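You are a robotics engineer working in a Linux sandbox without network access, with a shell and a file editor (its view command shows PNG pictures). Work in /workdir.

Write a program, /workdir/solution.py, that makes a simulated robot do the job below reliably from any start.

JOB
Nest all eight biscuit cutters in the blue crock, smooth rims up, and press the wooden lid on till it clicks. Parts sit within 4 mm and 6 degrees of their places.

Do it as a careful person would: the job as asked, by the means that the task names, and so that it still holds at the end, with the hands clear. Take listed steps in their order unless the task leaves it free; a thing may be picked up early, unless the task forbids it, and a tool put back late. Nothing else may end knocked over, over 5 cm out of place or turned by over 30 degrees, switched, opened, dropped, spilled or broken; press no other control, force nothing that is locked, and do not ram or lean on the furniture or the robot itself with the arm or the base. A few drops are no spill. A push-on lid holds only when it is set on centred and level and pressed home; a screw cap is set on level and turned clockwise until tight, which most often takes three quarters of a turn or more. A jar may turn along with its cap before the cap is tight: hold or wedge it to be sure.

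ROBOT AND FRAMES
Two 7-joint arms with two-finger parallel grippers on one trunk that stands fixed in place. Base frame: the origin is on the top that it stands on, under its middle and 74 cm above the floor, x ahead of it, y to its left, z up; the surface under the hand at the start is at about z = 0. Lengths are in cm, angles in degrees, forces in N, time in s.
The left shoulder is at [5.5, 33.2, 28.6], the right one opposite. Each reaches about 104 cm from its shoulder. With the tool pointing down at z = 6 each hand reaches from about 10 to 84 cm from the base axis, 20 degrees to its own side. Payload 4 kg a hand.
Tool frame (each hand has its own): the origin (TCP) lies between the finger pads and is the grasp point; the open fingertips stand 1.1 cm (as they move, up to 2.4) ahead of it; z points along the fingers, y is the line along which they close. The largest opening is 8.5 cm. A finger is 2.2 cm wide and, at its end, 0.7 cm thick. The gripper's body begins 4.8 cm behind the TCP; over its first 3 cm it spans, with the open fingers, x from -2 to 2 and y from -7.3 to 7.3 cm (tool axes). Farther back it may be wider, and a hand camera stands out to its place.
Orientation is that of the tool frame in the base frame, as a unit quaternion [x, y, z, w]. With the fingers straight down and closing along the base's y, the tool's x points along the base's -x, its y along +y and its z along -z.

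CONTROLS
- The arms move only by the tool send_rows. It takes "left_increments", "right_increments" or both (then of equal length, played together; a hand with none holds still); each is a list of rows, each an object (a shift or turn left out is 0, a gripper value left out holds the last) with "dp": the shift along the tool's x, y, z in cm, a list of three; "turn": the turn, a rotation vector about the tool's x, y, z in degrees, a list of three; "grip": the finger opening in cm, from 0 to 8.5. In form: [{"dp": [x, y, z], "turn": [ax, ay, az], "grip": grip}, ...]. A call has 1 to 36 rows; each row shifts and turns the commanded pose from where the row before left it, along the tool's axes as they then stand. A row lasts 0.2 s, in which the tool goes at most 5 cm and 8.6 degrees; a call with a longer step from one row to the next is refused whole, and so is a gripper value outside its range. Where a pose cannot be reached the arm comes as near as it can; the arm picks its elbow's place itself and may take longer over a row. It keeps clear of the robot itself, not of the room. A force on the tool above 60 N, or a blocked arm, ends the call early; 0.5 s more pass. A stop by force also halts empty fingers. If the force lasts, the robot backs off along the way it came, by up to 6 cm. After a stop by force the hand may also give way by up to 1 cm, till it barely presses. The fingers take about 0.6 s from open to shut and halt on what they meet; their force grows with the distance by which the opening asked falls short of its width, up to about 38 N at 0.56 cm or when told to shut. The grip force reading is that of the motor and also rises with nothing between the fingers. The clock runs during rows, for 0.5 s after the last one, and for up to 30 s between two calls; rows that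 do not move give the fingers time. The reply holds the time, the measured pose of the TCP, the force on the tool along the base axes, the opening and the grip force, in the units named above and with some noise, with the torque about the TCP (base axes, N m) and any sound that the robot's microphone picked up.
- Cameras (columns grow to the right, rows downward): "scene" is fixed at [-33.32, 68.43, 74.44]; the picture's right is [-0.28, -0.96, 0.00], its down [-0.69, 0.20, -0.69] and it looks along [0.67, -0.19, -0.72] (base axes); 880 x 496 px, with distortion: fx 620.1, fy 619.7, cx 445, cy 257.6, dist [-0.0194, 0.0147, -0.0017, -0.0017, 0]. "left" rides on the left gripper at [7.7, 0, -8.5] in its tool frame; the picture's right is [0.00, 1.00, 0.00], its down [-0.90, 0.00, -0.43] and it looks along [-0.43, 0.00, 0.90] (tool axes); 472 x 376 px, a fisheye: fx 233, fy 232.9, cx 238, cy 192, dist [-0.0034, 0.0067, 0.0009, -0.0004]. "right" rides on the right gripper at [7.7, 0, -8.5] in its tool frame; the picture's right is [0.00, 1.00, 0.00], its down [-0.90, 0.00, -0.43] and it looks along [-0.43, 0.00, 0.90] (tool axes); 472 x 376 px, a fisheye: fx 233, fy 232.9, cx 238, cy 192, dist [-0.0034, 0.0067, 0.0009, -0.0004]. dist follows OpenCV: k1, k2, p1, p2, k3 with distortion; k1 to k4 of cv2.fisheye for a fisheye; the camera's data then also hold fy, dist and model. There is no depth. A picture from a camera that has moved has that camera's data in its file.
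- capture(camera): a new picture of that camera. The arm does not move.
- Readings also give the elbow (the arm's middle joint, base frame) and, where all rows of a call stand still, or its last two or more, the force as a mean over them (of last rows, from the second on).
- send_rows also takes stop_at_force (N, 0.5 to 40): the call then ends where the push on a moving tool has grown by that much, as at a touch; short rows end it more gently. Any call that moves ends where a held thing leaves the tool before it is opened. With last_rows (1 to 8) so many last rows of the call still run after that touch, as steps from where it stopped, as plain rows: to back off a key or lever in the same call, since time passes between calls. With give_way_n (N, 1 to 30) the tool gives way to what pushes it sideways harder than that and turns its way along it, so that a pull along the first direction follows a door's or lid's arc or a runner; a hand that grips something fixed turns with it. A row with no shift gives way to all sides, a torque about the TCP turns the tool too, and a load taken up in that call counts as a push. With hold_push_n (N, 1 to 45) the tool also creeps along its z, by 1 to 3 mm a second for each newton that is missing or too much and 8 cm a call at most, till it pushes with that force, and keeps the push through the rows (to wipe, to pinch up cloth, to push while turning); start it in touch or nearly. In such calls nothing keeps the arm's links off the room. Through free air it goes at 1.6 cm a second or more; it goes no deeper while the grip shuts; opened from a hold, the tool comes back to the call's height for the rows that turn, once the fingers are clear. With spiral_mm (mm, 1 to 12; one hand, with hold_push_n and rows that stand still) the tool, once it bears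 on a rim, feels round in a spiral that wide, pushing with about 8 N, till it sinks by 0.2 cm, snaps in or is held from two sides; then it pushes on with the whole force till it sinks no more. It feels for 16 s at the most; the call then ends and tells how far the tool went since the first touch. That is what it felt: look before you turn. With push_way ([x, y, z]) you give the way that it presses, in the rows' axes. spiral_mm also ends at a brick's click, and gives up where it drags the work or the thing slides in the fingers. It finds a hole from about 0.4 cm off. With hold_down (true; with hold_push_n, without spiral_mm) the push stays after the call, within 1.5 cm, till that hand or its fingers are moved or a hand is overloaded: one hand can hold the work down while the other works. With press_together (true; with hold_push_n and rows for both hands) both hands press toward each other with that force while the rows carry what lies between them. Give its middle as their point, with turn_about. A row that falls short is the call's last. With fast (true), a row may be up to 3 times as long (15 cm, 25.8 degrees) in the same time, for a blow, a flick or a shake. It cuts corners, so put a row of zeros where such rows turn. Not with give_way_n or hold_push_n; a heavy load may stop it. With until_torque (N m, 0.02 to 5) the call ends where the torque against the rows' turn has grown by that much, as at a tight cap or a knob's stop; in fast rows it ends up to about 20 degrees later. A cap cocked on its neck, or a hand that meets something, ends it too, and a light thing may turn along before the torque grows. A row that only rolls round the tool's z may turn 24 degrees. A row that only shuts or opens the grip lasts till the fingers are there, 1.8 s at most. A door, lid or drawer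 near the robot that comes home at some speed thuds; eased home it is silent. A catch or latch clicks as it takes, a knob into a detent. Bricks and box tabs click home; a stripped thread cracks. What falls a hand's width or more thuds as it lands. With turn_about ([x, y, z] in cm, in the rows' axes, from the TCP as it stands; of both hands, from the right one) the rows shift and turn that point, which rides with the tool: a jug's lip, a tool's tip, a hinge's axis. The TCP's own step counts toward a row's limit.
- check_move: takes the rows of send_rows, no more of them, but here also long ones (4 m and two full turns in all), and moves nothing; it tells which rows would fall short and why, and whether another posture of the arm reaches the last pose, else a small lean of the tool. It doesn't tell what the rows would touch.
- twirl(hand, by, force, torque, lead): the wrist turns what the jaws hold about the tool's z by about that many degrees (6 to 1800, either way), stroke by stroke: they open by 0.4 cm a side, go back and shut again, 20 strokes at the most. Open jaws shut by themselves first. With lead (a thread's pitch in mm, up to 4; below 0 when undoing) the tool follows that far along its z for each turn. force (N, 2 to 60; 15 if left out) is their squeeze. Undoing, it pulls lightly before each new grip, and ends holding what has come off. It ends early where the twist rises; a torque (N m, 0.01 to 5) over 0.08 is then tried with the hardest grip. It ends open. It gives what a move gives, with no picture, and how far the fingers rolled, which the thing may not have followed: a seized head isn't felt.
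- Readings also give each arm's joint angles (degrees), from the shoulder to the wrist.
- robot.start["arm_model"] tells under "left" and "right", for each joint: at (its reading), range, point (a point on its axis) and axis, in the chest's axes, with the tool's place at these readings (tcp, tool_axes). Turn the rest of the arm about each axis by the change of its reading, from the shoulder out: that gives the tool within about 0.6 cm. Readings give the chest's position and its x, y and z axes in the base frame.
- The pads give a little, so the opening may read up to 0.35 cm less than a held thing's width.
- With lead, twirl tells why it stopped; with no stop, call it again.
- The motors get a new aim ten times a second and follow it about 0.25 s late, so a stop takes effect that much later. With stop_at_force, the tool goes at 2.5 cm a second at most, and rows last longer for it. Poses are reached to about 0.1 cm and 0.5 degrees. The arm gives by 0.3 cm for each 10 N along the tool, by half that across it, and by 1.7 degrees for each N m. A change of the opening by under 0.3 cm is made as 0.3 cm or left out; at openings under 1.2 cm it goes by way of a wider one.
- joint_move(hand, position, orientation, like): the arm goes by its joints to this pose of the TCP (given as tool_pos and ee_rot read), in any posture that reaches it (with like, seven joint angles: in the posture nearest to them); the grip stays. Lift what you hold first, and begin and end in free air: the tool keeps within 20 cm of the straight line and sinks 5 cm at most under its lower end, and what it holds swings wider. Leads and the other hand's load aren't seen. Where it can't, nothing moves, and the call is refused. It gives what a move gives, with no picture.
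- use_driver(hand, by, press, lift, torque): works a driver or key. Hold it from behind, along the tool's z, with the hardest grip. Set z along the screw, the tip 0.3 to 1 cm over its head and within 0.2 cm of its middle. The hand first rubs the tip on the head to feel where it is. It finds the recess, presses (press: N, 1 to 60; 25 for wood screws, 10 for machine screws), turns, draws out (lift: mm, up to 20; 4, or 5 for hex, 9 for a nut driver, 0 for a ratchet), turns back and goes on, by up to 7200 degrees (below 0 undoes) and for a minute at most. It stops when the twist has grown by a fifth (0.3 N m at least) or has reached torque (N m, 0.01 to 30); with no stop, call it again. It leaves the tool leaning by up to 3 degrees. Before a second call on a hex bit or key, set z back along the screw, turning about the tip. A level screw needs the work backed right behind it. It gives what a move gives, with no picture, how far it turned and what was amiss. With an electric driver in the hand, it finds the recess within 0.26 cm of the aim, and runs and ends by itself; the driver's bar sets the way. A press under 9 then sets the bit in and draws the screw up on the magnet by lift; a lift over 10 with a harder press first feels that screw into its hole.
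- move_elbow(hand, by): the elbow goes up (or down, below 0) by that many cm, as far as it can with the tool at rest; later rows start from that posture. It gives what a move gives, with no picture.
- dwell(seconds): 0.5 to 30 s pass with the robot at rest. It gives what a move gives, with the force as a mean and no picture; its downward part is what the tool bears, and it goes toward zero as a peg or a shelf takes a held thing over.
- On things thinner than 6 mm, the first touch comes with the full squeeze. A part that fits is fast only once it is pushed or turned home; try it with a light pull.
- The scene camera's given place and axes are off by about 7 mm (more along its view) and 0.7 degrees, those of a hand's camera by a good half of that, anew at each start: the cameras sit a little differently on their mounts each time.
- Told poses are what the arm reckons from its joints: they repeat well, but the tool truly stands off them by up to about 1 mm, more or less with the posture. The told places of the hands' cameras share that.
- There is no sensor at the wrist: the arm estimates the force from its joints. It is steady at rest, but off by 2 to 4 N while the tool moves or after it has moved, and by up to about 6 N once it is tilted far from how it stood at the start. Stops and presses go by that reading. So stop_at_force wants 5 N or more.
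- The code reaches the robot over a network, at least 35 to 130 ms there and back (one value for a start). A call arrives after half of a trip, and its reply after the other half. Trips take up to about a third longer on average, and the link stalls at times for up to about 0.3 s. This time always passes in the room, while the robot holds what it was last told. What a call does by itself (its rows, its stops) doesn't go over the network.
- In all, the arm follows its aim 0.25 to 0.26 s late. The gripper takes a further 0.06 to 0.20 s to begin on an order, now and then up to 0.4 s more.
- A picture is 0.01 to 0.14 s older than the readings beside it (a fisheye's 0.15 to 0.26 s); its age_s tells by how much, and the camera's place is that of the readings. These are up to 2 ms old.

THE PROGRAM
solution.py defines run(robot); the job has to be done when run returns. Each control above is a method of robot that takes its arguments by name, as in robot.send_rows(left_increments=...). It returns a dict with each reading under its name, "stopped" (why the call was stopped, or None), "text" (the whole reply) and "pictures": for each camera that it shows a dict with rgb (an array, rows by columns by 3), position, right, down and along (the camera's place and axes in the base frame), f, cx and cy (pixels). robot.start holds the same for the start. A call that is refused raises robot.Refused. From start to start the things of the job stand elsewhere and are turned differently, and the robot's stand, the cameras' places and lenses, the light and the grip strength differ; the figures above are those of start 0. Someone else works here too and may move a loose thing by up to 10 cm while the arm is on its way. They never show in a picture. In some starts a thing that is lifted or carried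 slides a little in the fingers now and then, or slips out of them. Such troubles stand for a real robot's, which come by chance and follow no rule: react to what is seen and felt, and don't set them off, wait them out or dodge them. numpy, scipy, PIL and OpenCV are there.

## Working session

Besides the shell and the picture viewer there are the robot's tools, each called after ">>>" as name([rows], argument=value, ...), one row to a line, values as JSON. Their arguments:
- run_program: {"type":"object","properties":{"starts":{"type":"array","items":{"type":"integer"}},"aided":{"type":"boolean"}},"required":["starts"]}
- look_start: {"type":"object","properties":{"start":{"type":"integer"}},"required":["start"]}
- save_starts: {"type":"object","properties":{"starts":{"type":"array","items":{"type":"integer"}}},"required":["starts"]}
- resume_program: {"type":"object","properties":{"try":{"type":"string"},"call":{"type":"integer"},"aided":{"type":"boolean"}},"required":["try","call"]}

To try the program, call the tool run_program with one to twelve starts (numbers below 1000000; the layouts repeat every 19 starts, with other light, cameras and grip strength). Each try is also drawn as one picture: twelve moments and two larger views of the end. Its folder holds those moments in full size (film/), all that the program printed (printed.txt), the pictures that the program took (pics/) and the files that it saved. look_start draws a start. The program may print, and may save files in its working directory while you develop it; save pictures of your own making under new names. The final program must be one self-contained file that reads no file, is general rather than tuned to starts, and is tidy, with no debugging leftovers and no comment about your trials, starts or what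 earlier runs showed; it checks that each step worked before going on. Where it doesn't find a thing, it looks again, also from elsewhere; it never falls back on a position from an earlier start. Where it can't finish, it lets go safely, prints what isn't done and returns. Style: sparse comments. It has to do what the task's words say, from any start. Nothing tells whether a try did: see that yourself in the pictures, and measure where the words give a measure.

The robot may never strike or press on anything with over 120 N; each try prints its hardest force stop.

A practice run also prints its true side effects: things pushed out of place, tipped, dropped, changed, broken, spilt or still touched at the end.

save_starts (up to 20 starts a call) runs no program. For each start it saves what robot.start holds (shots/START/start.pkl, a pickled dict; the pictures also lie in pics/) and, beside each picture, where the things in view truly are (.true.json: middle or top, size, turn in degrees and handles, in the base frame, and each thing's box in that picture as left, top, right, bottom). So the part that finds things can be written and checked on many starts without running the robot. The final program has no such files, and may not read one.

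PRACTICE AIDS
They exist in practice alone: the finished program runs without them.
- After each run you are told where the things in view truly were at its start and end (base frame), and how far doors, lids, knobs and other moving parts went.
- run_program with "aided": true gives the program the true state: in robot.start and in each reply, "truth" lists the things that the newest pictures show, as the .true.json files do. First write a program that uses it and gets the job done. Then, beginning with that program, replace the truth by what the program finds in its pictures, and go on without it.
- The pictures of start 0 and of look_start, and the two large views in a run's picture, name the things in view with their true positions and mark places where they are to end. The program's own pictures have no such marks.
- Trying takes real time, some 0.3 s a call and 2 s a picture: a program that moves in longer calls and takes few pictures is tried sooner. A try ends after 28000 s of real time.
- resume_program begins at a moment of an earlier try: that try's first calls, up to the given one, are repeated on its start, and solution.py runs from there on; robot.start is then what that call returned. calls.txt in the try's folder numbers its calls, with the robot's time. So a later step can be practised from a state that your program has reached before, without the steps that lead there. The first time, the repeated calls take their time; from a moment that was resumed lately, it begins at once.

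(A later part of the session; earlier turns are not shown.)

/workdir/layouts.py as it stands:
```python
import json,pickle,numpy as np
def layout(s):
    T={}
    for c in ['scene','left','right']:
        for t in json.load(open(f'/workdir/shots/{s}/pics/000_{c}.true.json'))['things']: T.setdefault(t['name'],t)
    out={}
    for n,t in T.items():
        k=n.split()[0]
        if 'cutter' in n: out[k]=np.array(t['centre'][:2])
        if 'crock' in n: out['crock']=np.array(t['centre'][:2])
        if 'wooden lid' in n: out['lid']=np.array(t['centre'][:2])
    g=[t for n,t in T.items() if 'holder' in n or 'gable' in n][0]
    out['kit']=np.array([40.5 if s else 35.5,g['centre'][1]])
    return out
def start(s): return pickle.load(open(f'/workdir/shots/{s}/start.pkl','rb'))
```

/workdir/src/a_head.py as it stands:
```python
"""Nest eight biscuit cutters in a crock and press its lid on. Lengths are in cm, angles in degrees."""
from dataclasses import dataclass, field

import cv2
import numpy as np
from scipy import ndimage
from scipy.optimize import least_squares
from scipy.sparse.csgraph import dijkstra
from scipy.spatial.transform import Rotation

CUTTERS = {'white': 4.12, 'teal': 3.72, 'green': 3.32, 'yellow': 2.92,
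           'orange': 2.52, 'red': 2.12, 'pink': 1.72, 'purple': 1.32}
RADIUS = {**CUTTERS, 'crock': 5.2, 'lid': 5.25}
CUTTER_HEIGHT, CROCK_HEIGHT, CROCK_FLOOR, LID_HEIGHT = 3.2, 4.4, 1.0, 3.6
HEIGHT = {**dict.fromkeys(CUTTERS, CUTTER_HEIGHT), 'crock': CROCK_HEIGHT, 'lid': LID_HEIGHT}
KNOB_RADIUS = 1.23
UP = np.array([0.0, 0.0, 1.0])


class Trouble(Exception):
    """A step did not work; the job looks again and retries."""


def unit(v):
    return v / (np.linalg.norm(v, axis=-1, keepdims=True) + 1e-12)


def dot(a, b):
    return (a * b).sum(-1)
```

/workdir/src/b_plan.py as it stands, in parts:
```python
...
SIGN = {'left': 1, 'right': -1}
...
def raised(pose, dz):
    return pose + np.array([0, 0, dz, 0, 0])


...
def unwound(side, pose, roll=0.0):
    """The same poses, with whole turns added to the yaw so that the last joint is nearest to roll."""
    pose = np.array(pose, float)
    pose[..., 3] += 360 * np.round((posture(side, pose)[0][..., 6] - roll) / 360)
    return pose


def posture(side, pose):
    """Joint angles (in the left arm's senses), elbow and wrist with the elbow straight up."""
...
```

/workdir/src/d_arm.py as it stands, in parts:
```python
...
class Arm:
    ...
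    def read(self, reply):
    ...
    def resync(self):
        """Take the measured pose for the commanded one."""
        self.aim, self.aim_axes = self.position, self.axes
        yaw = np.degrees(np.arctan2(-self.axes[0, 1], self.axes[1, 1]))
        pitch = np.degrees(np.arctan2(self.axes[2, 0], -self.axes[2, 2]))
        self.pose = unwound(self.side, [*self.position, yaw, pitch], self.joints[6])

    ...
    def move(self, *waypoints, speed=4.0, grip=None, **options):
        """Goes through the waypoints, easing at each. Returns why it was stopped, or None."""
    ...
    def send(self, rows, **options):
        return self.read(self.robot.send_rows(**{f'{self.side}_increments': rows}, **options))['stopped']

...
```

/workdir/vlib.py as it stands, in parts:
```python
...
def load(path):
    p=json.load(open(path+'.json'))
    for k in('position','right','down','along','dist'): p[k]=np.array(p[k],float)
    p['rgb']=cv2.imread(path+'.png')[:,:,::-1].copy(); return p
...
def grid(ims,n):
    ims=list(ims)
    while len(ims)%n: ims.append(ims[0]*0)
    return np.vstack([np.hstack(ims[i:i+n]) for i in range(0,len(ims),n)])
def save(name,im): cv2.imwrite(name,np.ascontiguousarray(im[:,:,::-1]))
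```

View /workdir/v/a.png

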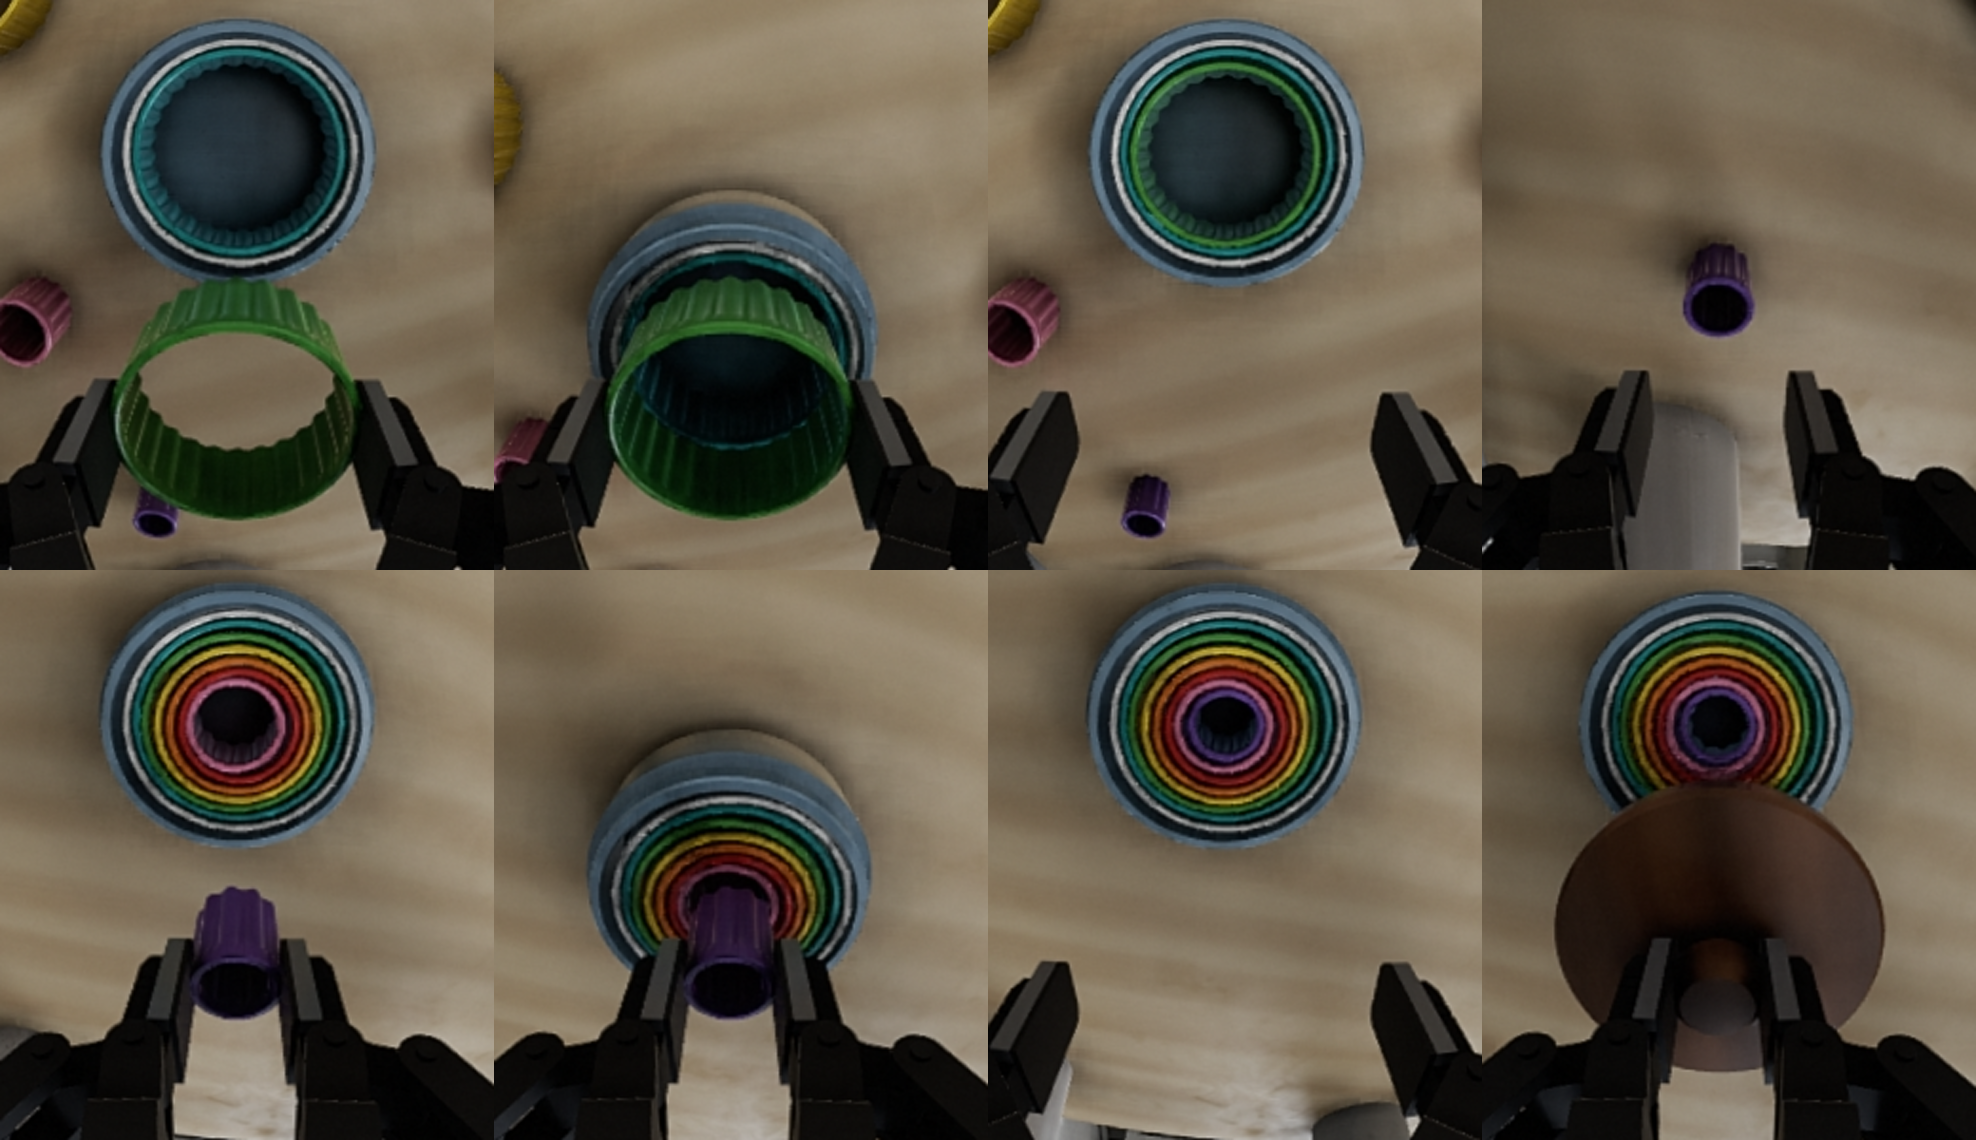

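```bash
cd /workdir && cat > t_fk.py <<'EOF'
import numpy as np
from scipy.spatial.transform import Rotation
def fk(start,side,q):
    m=start['arm_model'][side]; R=np.eye(3); t=np.zeros(3); pts=[]; axs=[]
    for p,a,q0,qi in zip(m['point'],m['axis'],m['at'],q):
        p=np.array(p); a=np.array(a)/np.linalg.norm(a)
        pts.append(R@p+t); axs.append(R@a)
        Ri=Rotation.from_rotvec(a*np.radians(qi-q0)).as_matrix()
        t=t+R@(p-Ri@p); R=R@Ri
    c=np.array(start['chest position'])
    return R@np.array(m['tcp'])+t+c,R@np.array(m['tool_axes']).T,np.array(pts)+c,np.array(axs)
EOF
cat > t1.py <<'EOF'
import pickle
from t_fk import *
np.set_printoptions(precision=2,suppress=True,linewidth=200)
log=pickle.load(open('runs/005_start5/log.pkl','rb')); st=log[0][2]
for side in ['left','right']:
  for i in [0,1,8,20,32,100]:
    r=log[i][2]
    if side+'_tool_pos' not in r: continue
    p,R,pts,ax=fk(st,side,r[side+'_joint angles'])
    print(side,i,p-r[side+'_tool_pos'],Rotation.from_matrix(R.T@Rotation.from_quat(r[side+'_ee_rot']).as_matrix()).as_rotvec(degrees=True),pts[3]-r[side+'_elbow'],r[side+'_elbow'])
# min-norm prediction
def predict(side,q,rows):
    q=np.array(q,float); p,R,_,_=fk(st,side,q)
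    for row in rows:
        p=p+R@np.array(row.get('dp',[0,0,0])); R=R@Rotation.from_rotvec(row.get('turn',[0,0,0]),degrees=True).as_matrix()
        for it in range(3):
            pp,RR,pts,ax=fk(st,side,q)
            J=np.vstack([np.cross(ax,pp-pts).T/100,ax.T]); e=np.r_[(p-pp)/100,Rotation.from_matrix(R@RR.T).as_rotvec()]
            q+=np.degrees(J.T@np.linalg.solve(J@J.T+1e-5*np.eye(6),e))
    return q
last=st
for i,(n,k,r) in enumerate(log[1:],1):
    if n.startswith('send_rows'):
        side='left' if 'left_increments' in k else 'right'
        rows=k[side+'_increments']
        if len(rows)>10:
            q=predict(side,last[side+'_joint angles'],rows); print(i,side,len(rows),np.array(r[side+'_joint angles'])-last[side+'_joint angles'],'err',q-r[side+'_joint angles'])
    if 'left_tool_pos' in r: last=r
EOF
python3 t1.py; cat t_kin.py
```

```text
left 0 [ 0.   -0.09 -0.06] [-0.04  0.   -0.05] [-0.03 -0.04 -0.  ] [8.89, 14.0, 66.0]
left 1 [-0.02 -0.04 -0.05] [-0.04  0.03 -0.11] [-0.03 -0.07 -0.06] [3.9, 39.91, 70.12]
left 8 [-0.01  0.07 -0.03] [-0.13 -0.02  0.02] [-0.02  0.04 -0.05] [3.91, 39.8, 70.11]
left 20 [-0.01  0.07 -0.03] [-0.13 -0.02  0.02] [-0.02  0.04 -0.05] [3.91, 39.8, 70.11]
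left 32 [-0.01 -0.01 -0.03] [-0.05 -0.03  0.06] [-0.01  0.04 -0.05] [3.91, 39.8, 70.11]
left 100 [-0.01 -0.   -0.04] [-0.05 -0.01  0.05] [ 0.01 -0.05 -0.03] [3.9, 39.9, 70.09]
right 0 [0.02 0.01 0.02] [ 0.11  0.01 -0.  ] [-0.03  0.02 -0.02] [18.11, -18.81, 66.31]
right 1 [ 0.03  0.02 -0.05] [ 0.03 -0.05 -0.  ] [ 0.01  0.07 -0.05] [18.11, -18.81, 66.31]
right 8 [-0.07 -0.03 -0.07] [0.01 0.   0.04] [ 0.03 -0.01 -0.07] [11.5, -2.2, 56.8]
right 20 [-0.04 -0.02 -0.02] [ 0.07 -0.04  0.05] [ 0.    0.02 -0.06] [11.0, 4.0, 48.01]
right 32 [ 0.06 -0.02  0.01] [ 0.    0.1  -0.12] [0.04 0.   0.01] [6.6, 4.0, 48.59]
right 100 [ 0.03 -0.01 -0.02] [-0.11  0.04 -0.04] [0.08 0.   0.05] [14.59, -5.19, 58.89]
1 left 34 [  6.9  36.6 -64.8 -56.9  67.1   7.9 100.9] err [ 9.9   9.5   0.51  0.16  5.58 -5.9   7.42]
5 right 17 [ 14.3   1.6  28.    1.4 -19.    1.6 -97.3] err [-0.96 -0.12 -1.69 -0.65  1.29  0.46 -0.5 ]
8 right 17 [ 10.6   5.9  24.6   0.3 -17.2   6.5 -98.4] err [ 0.23  0.08  0.63  0.23 -0.6  -0.07  0.09]
41 right 11 [-17.  -12.8   0.3  19.8   1.4   6.4  27.1] err [ 0.19  0.14  0.19 -0.26  0.02  0.15 -0.12]
74 right 11 [-20.4  11.3 -11.6 -28.3   8.   -1.1  57.4] err [-0.01 -0.07  0.11  0.25 -0.13 -0.16  0.42]
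158 right 11 [ 12.6  26.6  11.6 -55.6 -13.   45.9 -84.5] err [ 0.14  0.21  1.14 -0.07 -1.27  0.48  0.5 ]
188 right 12 [ 26.    4.6   1.1 -13.2  -0.4   8.6 -31.4] err [-0.07  0.05  0.1  -0.33 -0.15  0.21  0.07]
exec(open('src/a_head.py').read()+open('src/b_plan.py').read())
from layouts import *
np.set_printoptions(precision=1,suppress=True,linewidth=200)
import pickle
for s in (0,1,3,7,11):
    st=start(s)
    for h in SIGN:
        print(s,h,st[h+'_joint angles'],posture(h,np.array([*st[h+'_tool_pos'],0,0]))[0]*[SIGN[h],1,SIGN[h],1,SIGN[h],1,SIGN[h]])
print(posture('right',np.array([45.5,12.4,7,0,-30]))[0])
YAW,PIT=np.meshgrid(np.arange(0,360,10.),[0,10,-10,20,-20,30,-28,40])
YAW,PIT=YAW.ravel(),PIT.ravel()
for s in range(19):
    L=layout(s); k=L.pop('kit'); room=Room(k[0]+32.5,k[1]+64.8)
    gx,gy=np.meshgrid(np.arange(MAP_SHAPE[0])+MAP_ORIGIN[0],np.arange(MAP_SHAPE[1])+MAP_ORIGIN[1],indexing='ij')
    room.clutter[(abs(gx-k[0])<8.5)&(gy<k[1]+8)]=10; room.clutter[(gx>k[0]+12)&(gy<k[1]+1)]=28
    room.cylinders={n:(*p,RADIUS[n],HEIGHT[n]) for n,p in L.items()}
    line=f'{s}:'
    for n,p in L.items():
        w=min(8.5,2*RADIUS[n]+1.2) if n in CUTTERS else 4 if n=='lid' else 8.5
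        res=[]
        for h in SIGN:
            top=3.2 if n!='crock' else 6
            P=pose_at(h,np.array([*p,top]),[0,0,fingertip(w)-1.3],YAW,PIT)
            m=[room.margins(h,raised(P,dz),hand_balls(w),(n,)) for dz in(0,2.5,5.5)]
            g=np.min([a for a,b in m],0); sl=np.min([b for a,b in m],0)
            ok=(g>1.0)&(sl>0)
            res.append(','.join(str(int(x)) for x in list(dict.fromkeys(PIT[ok]))[:2 if n!='crock' else 9]) if not(ok&(PIT==0)).any() or n=='crock' else '0')
        if res[0]!='0' or n=='crock': line+=f' {n}[L {res[0]}|R {res[1]}]'
    print(line)
```

```bash
cd /workdir && cat > t2.py <<'EOF'
from layouts import *
from vlib import *
for cam,fx in (('left',0.68),('right',0.68),('scene',0.45)):
    ims=[cv2.resize(start(s)['pictures'][cam]['rgb'],None,fx=fx,fy=fx,interpolation=cv2.INTER_AREA) for s in range(19)]
    save(f'v/all_{cam}.png',grid(ims,5))
EOF
python3 t2.py
```

```text
(no output)
```

View /workdir/v/all_left.png

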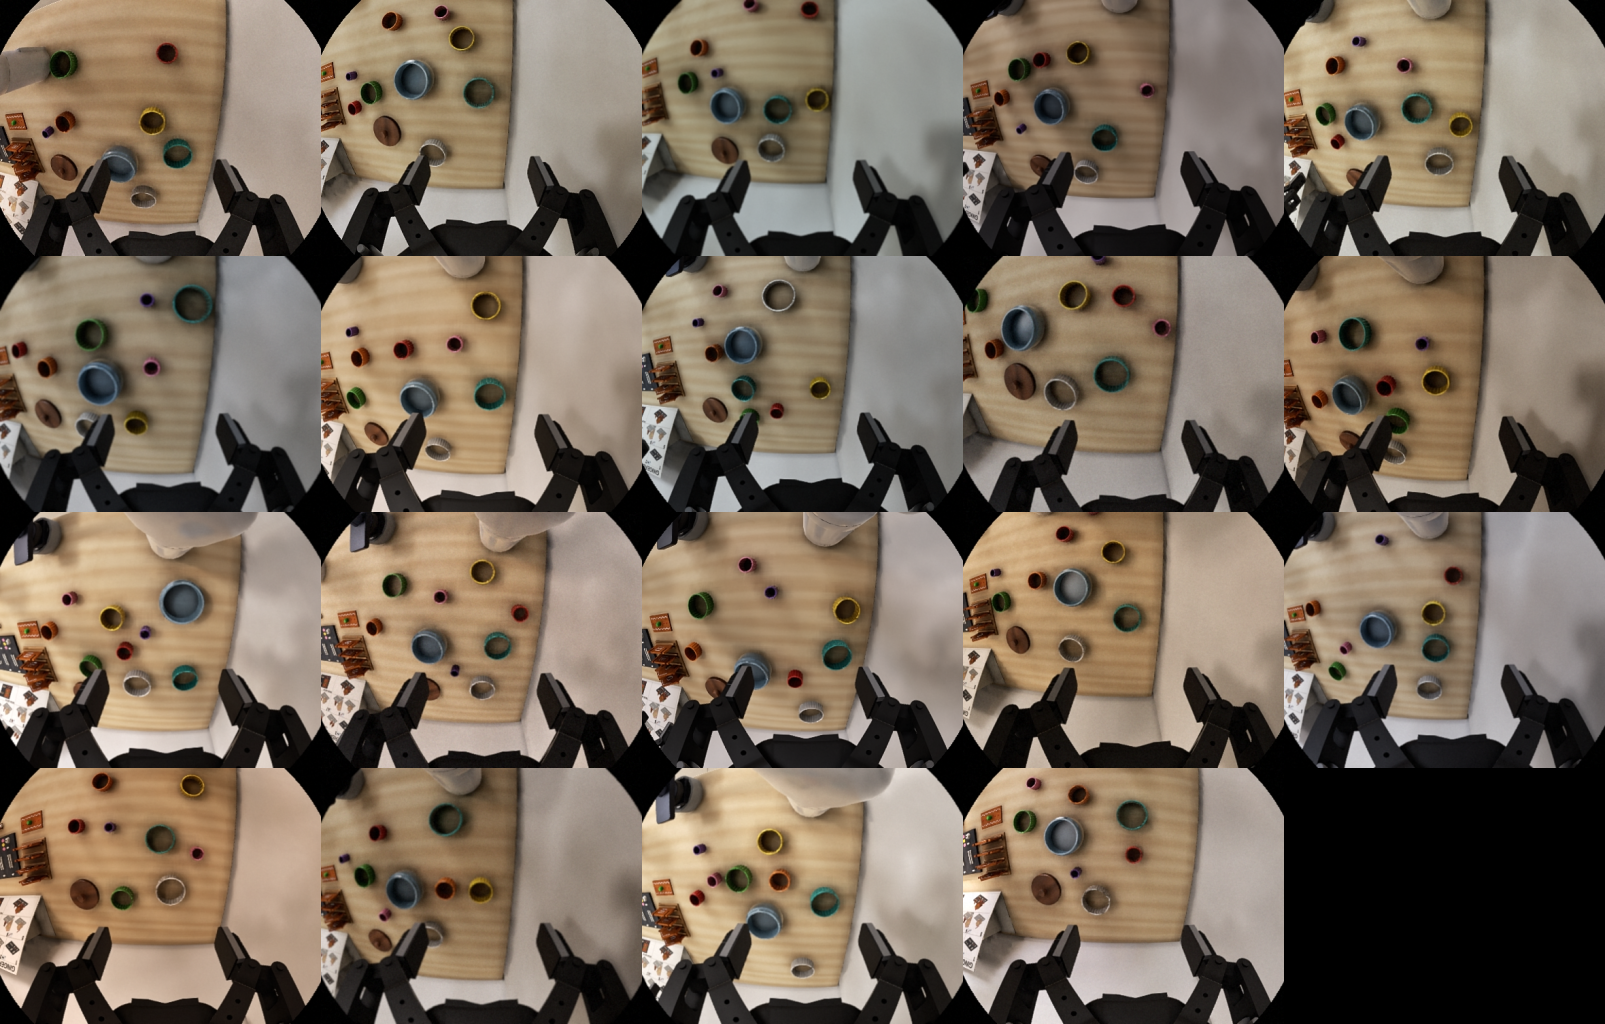

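```bash
cd /workdir && cat > dev_j.py <<'EOF'

import time
np.set_printoptions(precision=2,suppress=True,linewidth=200)
def run(robot):
    st=robot.start
    arms={s:Arm(robot,s) for s in SIGN}
    def rep(a,tag,res=None):
        if res: a.read(res); a.resync()
        print(tag,a.reply['clock'],a.pose,a.reply[a.side+'_joint angles'],a.elbow,a.reply['stopped'],a.reply[a.side+'_wrist_force'])
    def jm(a,q):
        p,R,_,_=fk(st,a.side,q)
        try:
            res=robot.joint_move(hand=a.side,position=p.tolist(),orientation=Rotation.from_matrix(R).as_quat().tolist(),like=[float(x) for x in q])
            rep(a,f'jm {np.array(q)} {p}',res); print(res['text'][:300].split('\n')[0])
        except robot.Refused as e: print('refused',q,e)
    L,Rr=arms['left'],arms['right']
    q0=np.array(st['left_joint angles']); q1=np.array([0,-8,0,55,0,100,q0[6]])
    for t in (0.33,0.67,1): jm(L,q0+t*(q1-q0))
    robot.capture(camera='left')
    def sg(a,j): j=j.copy(); j[::2]*=SIGN[a.side]; return j
    a=Rr
    for pose in ([38,14,20,345,0],[38,14,20,125,0],[50,14,9,120,0],[20,30,9,220,-20],[36,20,9,220,0]):
        pose=unwound('right',pose); print(pose); jm(a,sg(a,posture('right',pose)[0]))
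    a.send([{'turn':[0,0,20]}]*5); a.resync(); rep(a,'pure roll')
    rep(a,'elbow',robot.move_elbow(hand='right',by=20))
    a.move(a.pose+[0,0,0,180,0]); rep(a,'slow roll')
    rep(a,'elbow',robot.move_elbow(hand='right',by=20))
    rep(a,'elbow',robot.move_elbow(hand='right',by=20))
    jm(a,sg(a,posture('right',a.pose)[0]))
    a.move(raised(a.pose,15))
    for i in range(10):
        a.move(raised(a.pose,-0.5)+[0.3*(-1)**i,0.2*(-1)**(i//2),0,0,0],speed=0.5); e=a.position-a.aim
        a.read(robot.dwell(seconds=0.5)); e2=a.position-a.aim; a.read(robot.dwell(seconds=1.5)); print(e,e2,a.position-a.aim)
    jm(Rr,[0,-8,0,55,0,100,0])
    jm(L,posture('left',unwound('left',[40,25,25,180,0]))[0])
EOF
cat src/a_head.py src/b_plan.py src/d_arm.py t_fk.py dev_j.py > solution.py
```

```text
(no output)
```

>>> run_program(starts=[5], aided=true)

```text
start 5: the program ran to its end; ended at 103 s after 48 calls; force stops 0; side effects: none; picture: runs/006_start5/film.png
truly, at the start (base frame, cm): stoneware crock middle [36.2, 20.3, 2.2], turned -98.0 degrees; white biscuit cutter middle [50.0, 14.2, 1.6], turned 99.0 degrees; teal biscuit cutter middle [19.6, 40.4, 1.6], turned 143.0 degrees; green biscuit cutter middle [25.1, 19.7, 1.6], turned -1.0 degrees; yellow biscuit cutter middle [47.8, 28.0, 1.6], turned 91.0 degrees; orange biscuit cutter middle [31.9, 5.3, 1.6], turned 30.0 degrees; red biscuit cutter middle [26.1, -4.7, 1.6], turned 36.0 degrees; pink biscuit cutter middle [32.6, 32.4, 1.6], turned -27.0 degrees; purple biscuit cutter middle [19.0, 31.8, 1.6], turned -33.0 degrees; wooden lid middle [47.5, -1.5, 1.8], turned 20.0 degrees; gingerbread door gable middle [42.4, -18.8, 5.2], turned -90.0 degrees; gingerbread side wall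 middle [38.6, -18.8, 3.6], turned -90.0 degrees; gingerbread side wall middle [34.8, -18.8, 3.6], turned -90.0 degrees; gingerbread back gable middle [46.2, -18.8, 5.2], turned -90.0 degrees; wall biscuit holder middle [40.5, -18.8, 0.9], turned -90.0 degrees; gingerbread roof panel middle [27.0, -18.8, 1.1], turned 0.0 degrees
truly, at the end (base frame, cm): stoneware crock middle [36.2, 20.3, 2.2], turned -98.0 degrees; white biscuit cutter middle [50.0, 14.2, 1.6], turned 99.0 degrees; teal biscuit cutter middle [19.6, 40.4, 1.6], turned 143.0 degrees; green biscuit cutter middle [25.1, 19.7, 1.6], turned -1.0 degrees; yellow biscuit cutter middle [47.8, 28.0, 1.6], turned 91.0 degrees; orange biscuit cutter middle [31.9, 5.3, 1.6], turned 30.0 degrees; red biscuit cutter middle [26.1, -4.7, 1.6], turned 36.0 degrees; pink biscuit cutter middle [32.6, 32.4, 1.6], turned -27.0 degrees; purple biscuit cutter middle [19.0, 31.8, 1.6], turned -33.0 degrees; wooden lid middle [47.5, -1.5, 1.8], turned 20.0 degrees
  14.09   8.99 120.     0.1 ] [47.3, 56.9, 1.2, 54.9, -1.0, 68.3, -106.3] [30.3  -7.49 51.59] None [0.5, 2.9, 2.0]
clock: 22.3
[ 20.  30.   9. 220. -20.]
jm [ 72.42  82.59  -0.     0.   -11.58 114.05 -35.6 ] [19.79 29.73  8.97] 26.6 [ 19.82  29.73   8.96 220.25 -19.75] [72.4, 81.8, -6.1, 2.0, -5.3, 112.7, -35.3] [19.1   6.49 34.61] None [1.9, 1.2, 1.1]
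clock: 26.6
[ 36.  20.   9. 220.   0.]
jm [ 60.49  51.85  -0.    65.88  -0.    62.28 -20.49] [35.9  20.08  8.99] 30.3 [ 35.93  20.04   9.07 219.77   0.  ] [60.9, 51.8, 1.0, 65.8, -0.9, 62.4, -20.1] [22.49 -4.39 54.61] None [-1.2, -0.2, -0.9]
clock: 30.3
pure roll 32.1 [ 35.86  20.14   8.97 119.59  -0.02] [87.7, 65.5, 67.8, 67.6, -58.6, 80.6, -87.9] [ 8.51  5.5  45.5 ] None [-0.5, 2.0, -0.6]
elbow 34.6 [ 35.89  20.06   8.99 119.9    0.1 ] [69.1, 52.4, 18.1, 66.5, -15.9, 63.4, -110.6] [18.51 -2.   54.11] None [-0.9, 1.9, 1.2]
slow roll 40.4 [ 35.89  20.06   8.99 299.9    0.1 ] [49.1, 54.6, -24.8, 65.2, 22.0, 64.5, 46.0] [28.78 -7.59 53.21] None [-0.6, 1.0, 1.3]
elbow 42.2 [ 35.91  20.08   9.01 299.84   0.36] [60.6, 51.8, 0.5, 65.9, -0.8, 62.2, 59.9] [22.7  -4.41 54.59] None [-0.7, 1.7, 1.6]
elbow 43.1 [ 35.91  20.08   8.99 299.84   0.2 ] [60.6, 51.9, 0.5, 65.9, -0.7, 62.2, 59.9] [22.7  -4.41 54.59] None [-0.6, 1.6, 1.5]
jm [60.51 51.82 -0.   65.97 -0.19 62.12 59.42] [35.8  20.16  8.98] 44.0 [ 35.78  20.19   8.98 299.84   0.2 ] [60.7, 51.9, 0.5, 65.9, -0.7, 62.2, 59.7] [22.7  -4.41 54.59] None [-1.0, 0.7, 1.4]
clock: 44.0
[-0.02 -0.09 -0.01] [-0.02 -0.09  0.03] [-0.02 -0.09  0.02]
[-0.01 -0.04  0.01] [ 0.02 -0.05  0.  ] [ 0.02 -0.05  0.01]
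[-0.05 -0.05  0.02] [-0.05 -0.04  0.05] [-0.05 -0.04  0.05]
[ 0.   -0.08  0.03] [ 0.   -0.08  0.04] [ 0.   -0.08  0.04]
[ 0.04 -0.06  0.02] [ 0.04 -0.06  0.02] [ 0.03 -0.06  0.02]
[-0.03 -0.06 -0.01] [-0.03 -0.07  0.  ] [-0.03 -0.06  0.  ]
[ 0.03 -0.02 -0.01] [ 0.03 -0.02 -0.02] [ 0.03 -0.02 -0.02]
[ 0.01  0.   -0.04] [ 0.02  0.   -0.03] [ 0.02  0.   -0.03]
[ 0.   -0.04 -0.05] [-0.01 -0.04 -0.01] [-0.01 -0.04 -0.02]
[-0.02 -0.05  0.01] [ 0.02 -0.07  0.03] [ 0.01 -0.06  0.02]
jm [  0  -8   0  55   0 100   0] [ 39.99 -32.87  65.72] 95.9 [ 39.92 -32.88  65.79 179.97  33.24] [1.0, -8.2, 0.6, 55.1, 0.3, 99.9, -0.1] [ -0.01 -33.6   70.2 ] None [-0.2, 0.0, 1.3]
clock: 95.9
jm [ 13.24   9.42   0.   107.33   0.    63.25 -13.24] [39.99 24.87 24.98] 102.8 [ 40.    24.88  25.   180.     0.11] [9.9, 9.4, -3.8, 107.4, 0.5, 63.1, -13.8] [12.82 32.39 70.11] None [2.1, 2.3, 1.2]
clock: 102.8
```

```bash
cd /workdir && head -20 runs/006_start5/printed.txt; head -12 runs/006_start5/calls.txt; ls runs/006_start5 runs/006_start5/film; python3 t_kin.py | tail -19
```

```text
jm [ -67.87  -20.33  -44.82   99.56  -17.15   80.84 -134.5 ] [36.19 32.9  40.49] 2.3 [ 36.2   32.91  40.5  339.11 -11.84] [-67.4, -20.0, -45.1, 99.4, -16.5, 80.8, -135.3] [-0.4  19.61 68.02] None [0.7, 0.1, -0.7]
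clock: 2.3
jm [ -33.43  -14.07  -22.08   76.94   -8.45   90.56 -134.5 ] [38.29 32.45 55.13] 4.6 [ 38.29  32.49  55.14 326.16 -19.92] [-33.1, -13.9, -22.1, 76.9, -8.1, 90.7, -134.7] [-3.   27.78 69.41] None [-0.4, -0.6, -0.9]
clock: 4.6
jm [   0.    -8.     0.    55.     0.   100.  -134.5] [39.98 32.86 65.71] 6.8 [ 40.02  32.84  65.72 319.58 -24.26] [-1.1, -7.8, -0.8, 54.7, -0.1, 100.2, -134.5] [ 0.29 33.4  70.3 ] None [1.4, -0.1, -1.2]
clock: 6.8
[ 38.  14.  20. 345.   0.]
jm [ 55.75  39.98  -0.    68.33  -0.    71.7  109.25] [37.89 14.09 19.99] 8.8 [ 37.89  14.11  19.96 345.18  -0.03] [56.7, 40.1, 1.7, 68.2, -1.1, 71.9, 110.2] [ 21.3  -10.6   60.82] None [0.2, 1.4, 1.6]
clock: 8.8
[ 38.  14.  20. 125.   0.]
jm [  55.75   39.98   -0.     68.33   -0.     71.7  -110.75] [37.9  14.08 19.99] 20.6 [ 37.87  14.12  19.98 124.87  -0.05] [56.2, 39.9, 0.8, 68.6, -0.6, 71.4, -110.5] [ 21.41 -10.89  60.91] None [0.4, 1.4, 0.4]
clock: 20.6
[ 50.  14.   9. 120.   0.]
jm [  46.89   56.79   -0.     55.      0.     68.21 -106.89] [49.91 14.09  8.99] 22.3 [ 50.    14.09   8.99 120.     0.1 ] [47.3, 56.9, 1.2, 54.9, -1.0, 68.3, -106.3] [30.3  -7.49 51.59] None [0.5, 2.9, 2.0]
clock: 22.3
[ 20.  30.   9. 220. -20.]
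jm [ 72.42  82.59  -0.     0.   -11.58 114.05 -35.6 ] [19.79 29.73  8.97] 26.6 [ 19.82  29.73   8.96 220.25 -19.75] [72.4, 81.8, -6.1, 2.0, -5.3, 112.7, -35.3] [19.1   6.49 34.61] None [1.9, 1.2, 1.1]
clock: 26.6
[ 36.  20.   9. 220.   0.]
jm [ 60.49  51.85  -0.    65.88  -0.    62.28 -20.49] [35.9  20.08  8.99] 30.3 [ 35.93  20.04   9.07 219.77   0.  ] [60.9, 51.8, 1.0, 65.8, -0.9, 62.4, -20.1] [22.49 -4.39 54.61] None [-1.2, -0.2, -0.9]
1 2.3 s joint_move
2 4.6 s joint_move
3 6.8 s joint_move
4 7.0 s capture
5 8.8 s joint_move
6 20.6 s joint_move
7 22.3 s joint_move
8 26.6 s joint_move
9 30.3 s joint_move
10 32.1 s send_rows
11 34.6 s move_elbow
12 40.4 s send_rows
runs/006_start5:
calls.txt
film
film.png
pics
printed.txt
solution.py

runs/006_start5/film:
00_0s.png
01_7s.png
02_27s.png
03_32s.png
04_46s.png
05_52s.png
06_64s.png
07_70s.png
08_83s.png
09_89s.png
10_103s.png
11_103s.png
0: crock[L 0,10,-10,20,-20,-28|R ] green[L |R ] orange[L -20,-28|R 10,-10] purple[L -20,-28|R 0]
1: crock[L 0,10,-10,20,-20,-28|R 0,10,-10,20,-20,30,-28,40] yellow[L -20,-28|R 10,-10] orange[L -20,-28|R 0] pink[L |R -10,20]
2: crock[L 0,10,-10,20,-20,30,-28|R 0,10,-10,20,-20,30,-28,40] yellow[L -20,-28|R ] orange[L -10,-20|R 0] red[L -28|R 30,-28] pink[L |R -10,-20]
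3: crock[L 0,10,-10,20,-20,-28|R 0,10,-10,20,-20,30,-28,40] yellow[L -20,-28|R 0] red[L 10,-10|R 0] pink[L -10,-20|R -20,30]
4: crock[L 0,10,-10,20,-20,-28|R 0,10,-10,20,-20,30,-28,40] teal[L 10,-10|R 0] yellow[L -10,-20|R -20,30] orange[L 10,-10|R 0] pink[L -20,-28|R 0] purple[L -20,-28|R 0]
5: crock[L 0,10,-10,20,-20,-28|R 0,10,-10,20,-20,30,-28,40] teal[L |R -20,30] green[L -10,-20|R 0] pink[L 10,-10|R 0] purple[L -28|R 10,-10]
6: crock[L 0,10,-10,20,-20,-28|R 0,10,-10,20,-20,30,-28,40] teal[L -10,-20|R -20,30] yellow[L |R -10,-20] red[L -10,-20|R 0] pink[L -20,-28|R 0]
7: crock[L 0,10,-10,-20,-28|R 0,10,-10,20,-20,30,-28,40] white[L |R -10,20] pink[L -10,-20|R 0]
8: crock[L 0,10,-10,20,-20,-28|R 0,10,-10,20,-20,30,-28,40] yellow[L -10,-20|R 10,-10] red[L 10,-10|R 20,30] pink[L -20,-28|R 40] purple[L -20,-28|R 10,-10]
9: crock[L 0,10,-10,20,-20,-28|R 0,10,-10,20,-20,30,-28,40] teal[L -20,-28|R 0] yellow[L -10,-20|R 10,-10] red[L 10,-10|R 0] purple[L -20,-28|R 0]
10: crock[L -28|R 0,10,-10,20,-20,30,-28,40] yellow[L -10,-20|R 0] pink[L 10,-10|R 0] purple[L -10,-20|R 0]
11: crock[L 0,10,-10,20,-20,-28|R 0,10,-10,20,-20,30,-28,40] teal[L 10,-10|R 10,-10] green[L 10,-10|R 0] yellow[L |R -10,-20] red[L -20,-28|R -10,20] pink[L -10,-20|R 0]
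12: crock[L 0,10,-10,20,-20,30,-28|R 0,10,-10,20,-20,30,-28,40] teal[L -10,-20|R 20,-20] yellow[L -20,-28|R 10,-10] pink[L -20,-28|R 0] purple[L -20,-28|R 0]
13: crock[L 0,10,-10,-20,-28|R 20,-20,30,-28,40] green[L 10,-10|R 10,-10] yellow[L 10,-10|R 40] orange[L -10,-20|R 0] red[L -28|R 10,-10] pink[L -28|R 30,-28] purple[L 10,-10|R 0]
14: crock[L 0,10,-10,20,-20,-28|R 0,10,-10,20,-20,30,-28,40] yellow[L -10,-20|R 10,-10] red[L -28|R -10,20] purple[L |R -10,20]
15: crock[L 0,10,-10,20,-20,-28|R ] orange[L -28|R 10,-10] red[L 10,-10|R 0] purple[L 10,-10|R 20,-20]
16: crock[L 0,10,-10,20,-20,-28|R 0,10,-10,20,-20,30,-28,40] teal[L |R -10,-20] yellow[L -10,-20|R 10,20] orange[L 10,-10|R 0] red[L -10,-20|R 0]
17: crock[L 0,10,-10,20,-20,-28|R 0,10,-10,20,-20,30,-28,40] teal[L -10,-20|R 10,-10] green[L 10,-10|R 0] yellow[L -28|R 0] orange[L -20,-28|R 0]
18: crock[L 0,10,-10,20,-20,-28|R 20,-20,30,-28,40] green[L 10,-10|R 0] yellow[L -10,-20|R ] orange[L -10,-20|R ] pink[L -28|R 0]
```

View /workdir/runs/006_start5/film.png

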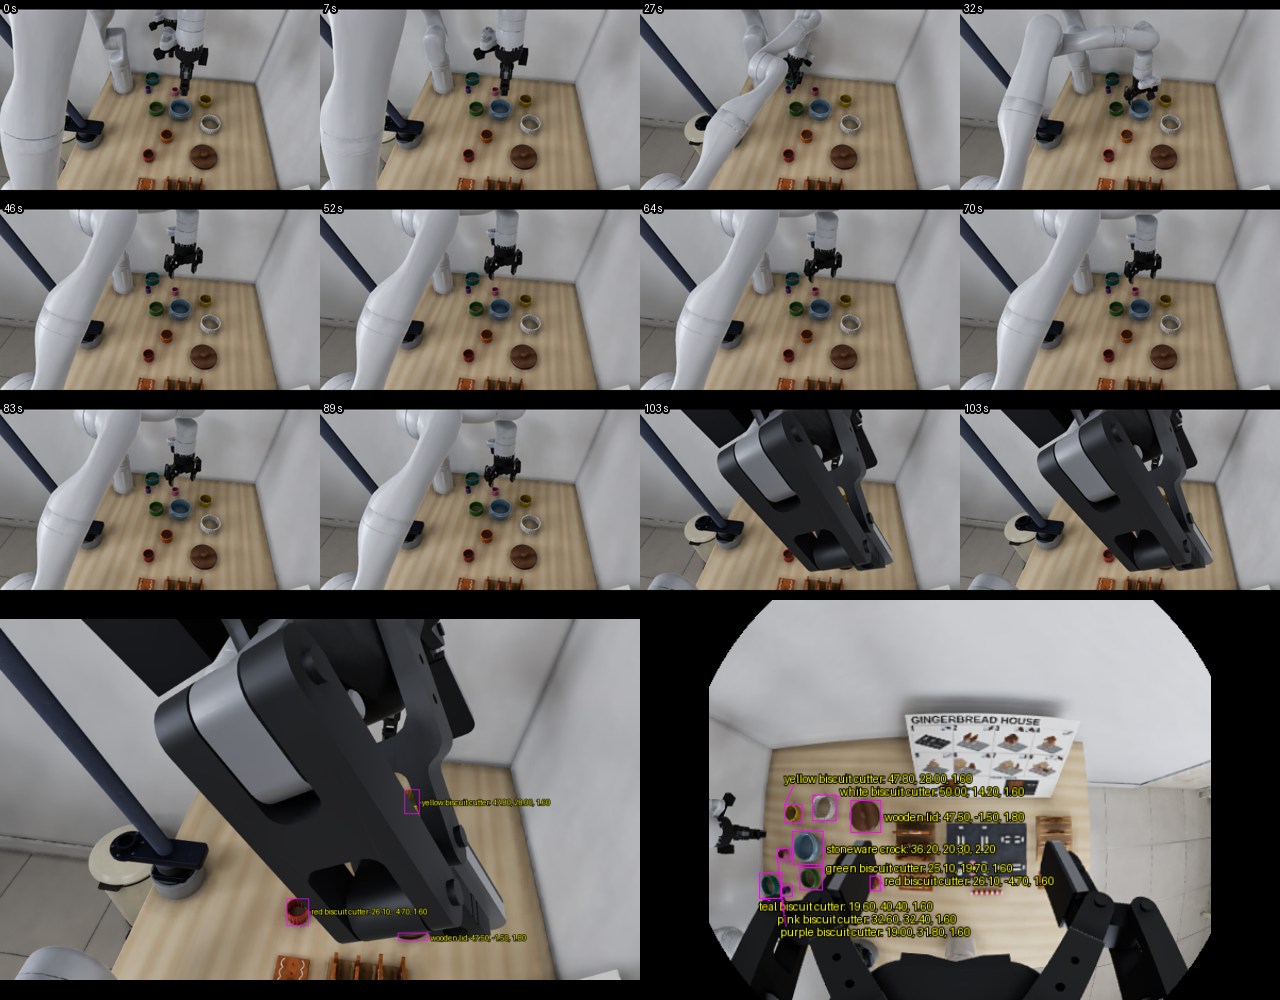

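```bash
cd /workdir && cat > t3.py <<'EOF'
import pickle,sys,numpy as np,cv2
from vlib import *
log=pickle.load(open('runs/005_start5/log.pkl','rb'))
pics={n[8:]:list(r['pictures'].values())[0] for i,(n,k,r) in enumerate(log) if n.startswith('capture')}
ims=[]
for tag,box in (('look white',(160,20,320,180)),('hover lid',(160,110,320,270)),('entry white',(160,90,320,250)),('check lid',(160,20,320,180)),('touch',(130,110,350,330)),('grasp yellow',(160,140,320,300))):
    x0,y0,x1,y1=box; ims.append(cv2.resize((255*(pics[tag]['rgb'][y0:y1,x0:x1]/255.)**0.7).astype(np.uint8),(600,600),interpolation=cv2.INTER_CUBIC))
save('v/a.png',grid(ims,3))
EOF
python3 t3.py
```

```text
(no output)
```

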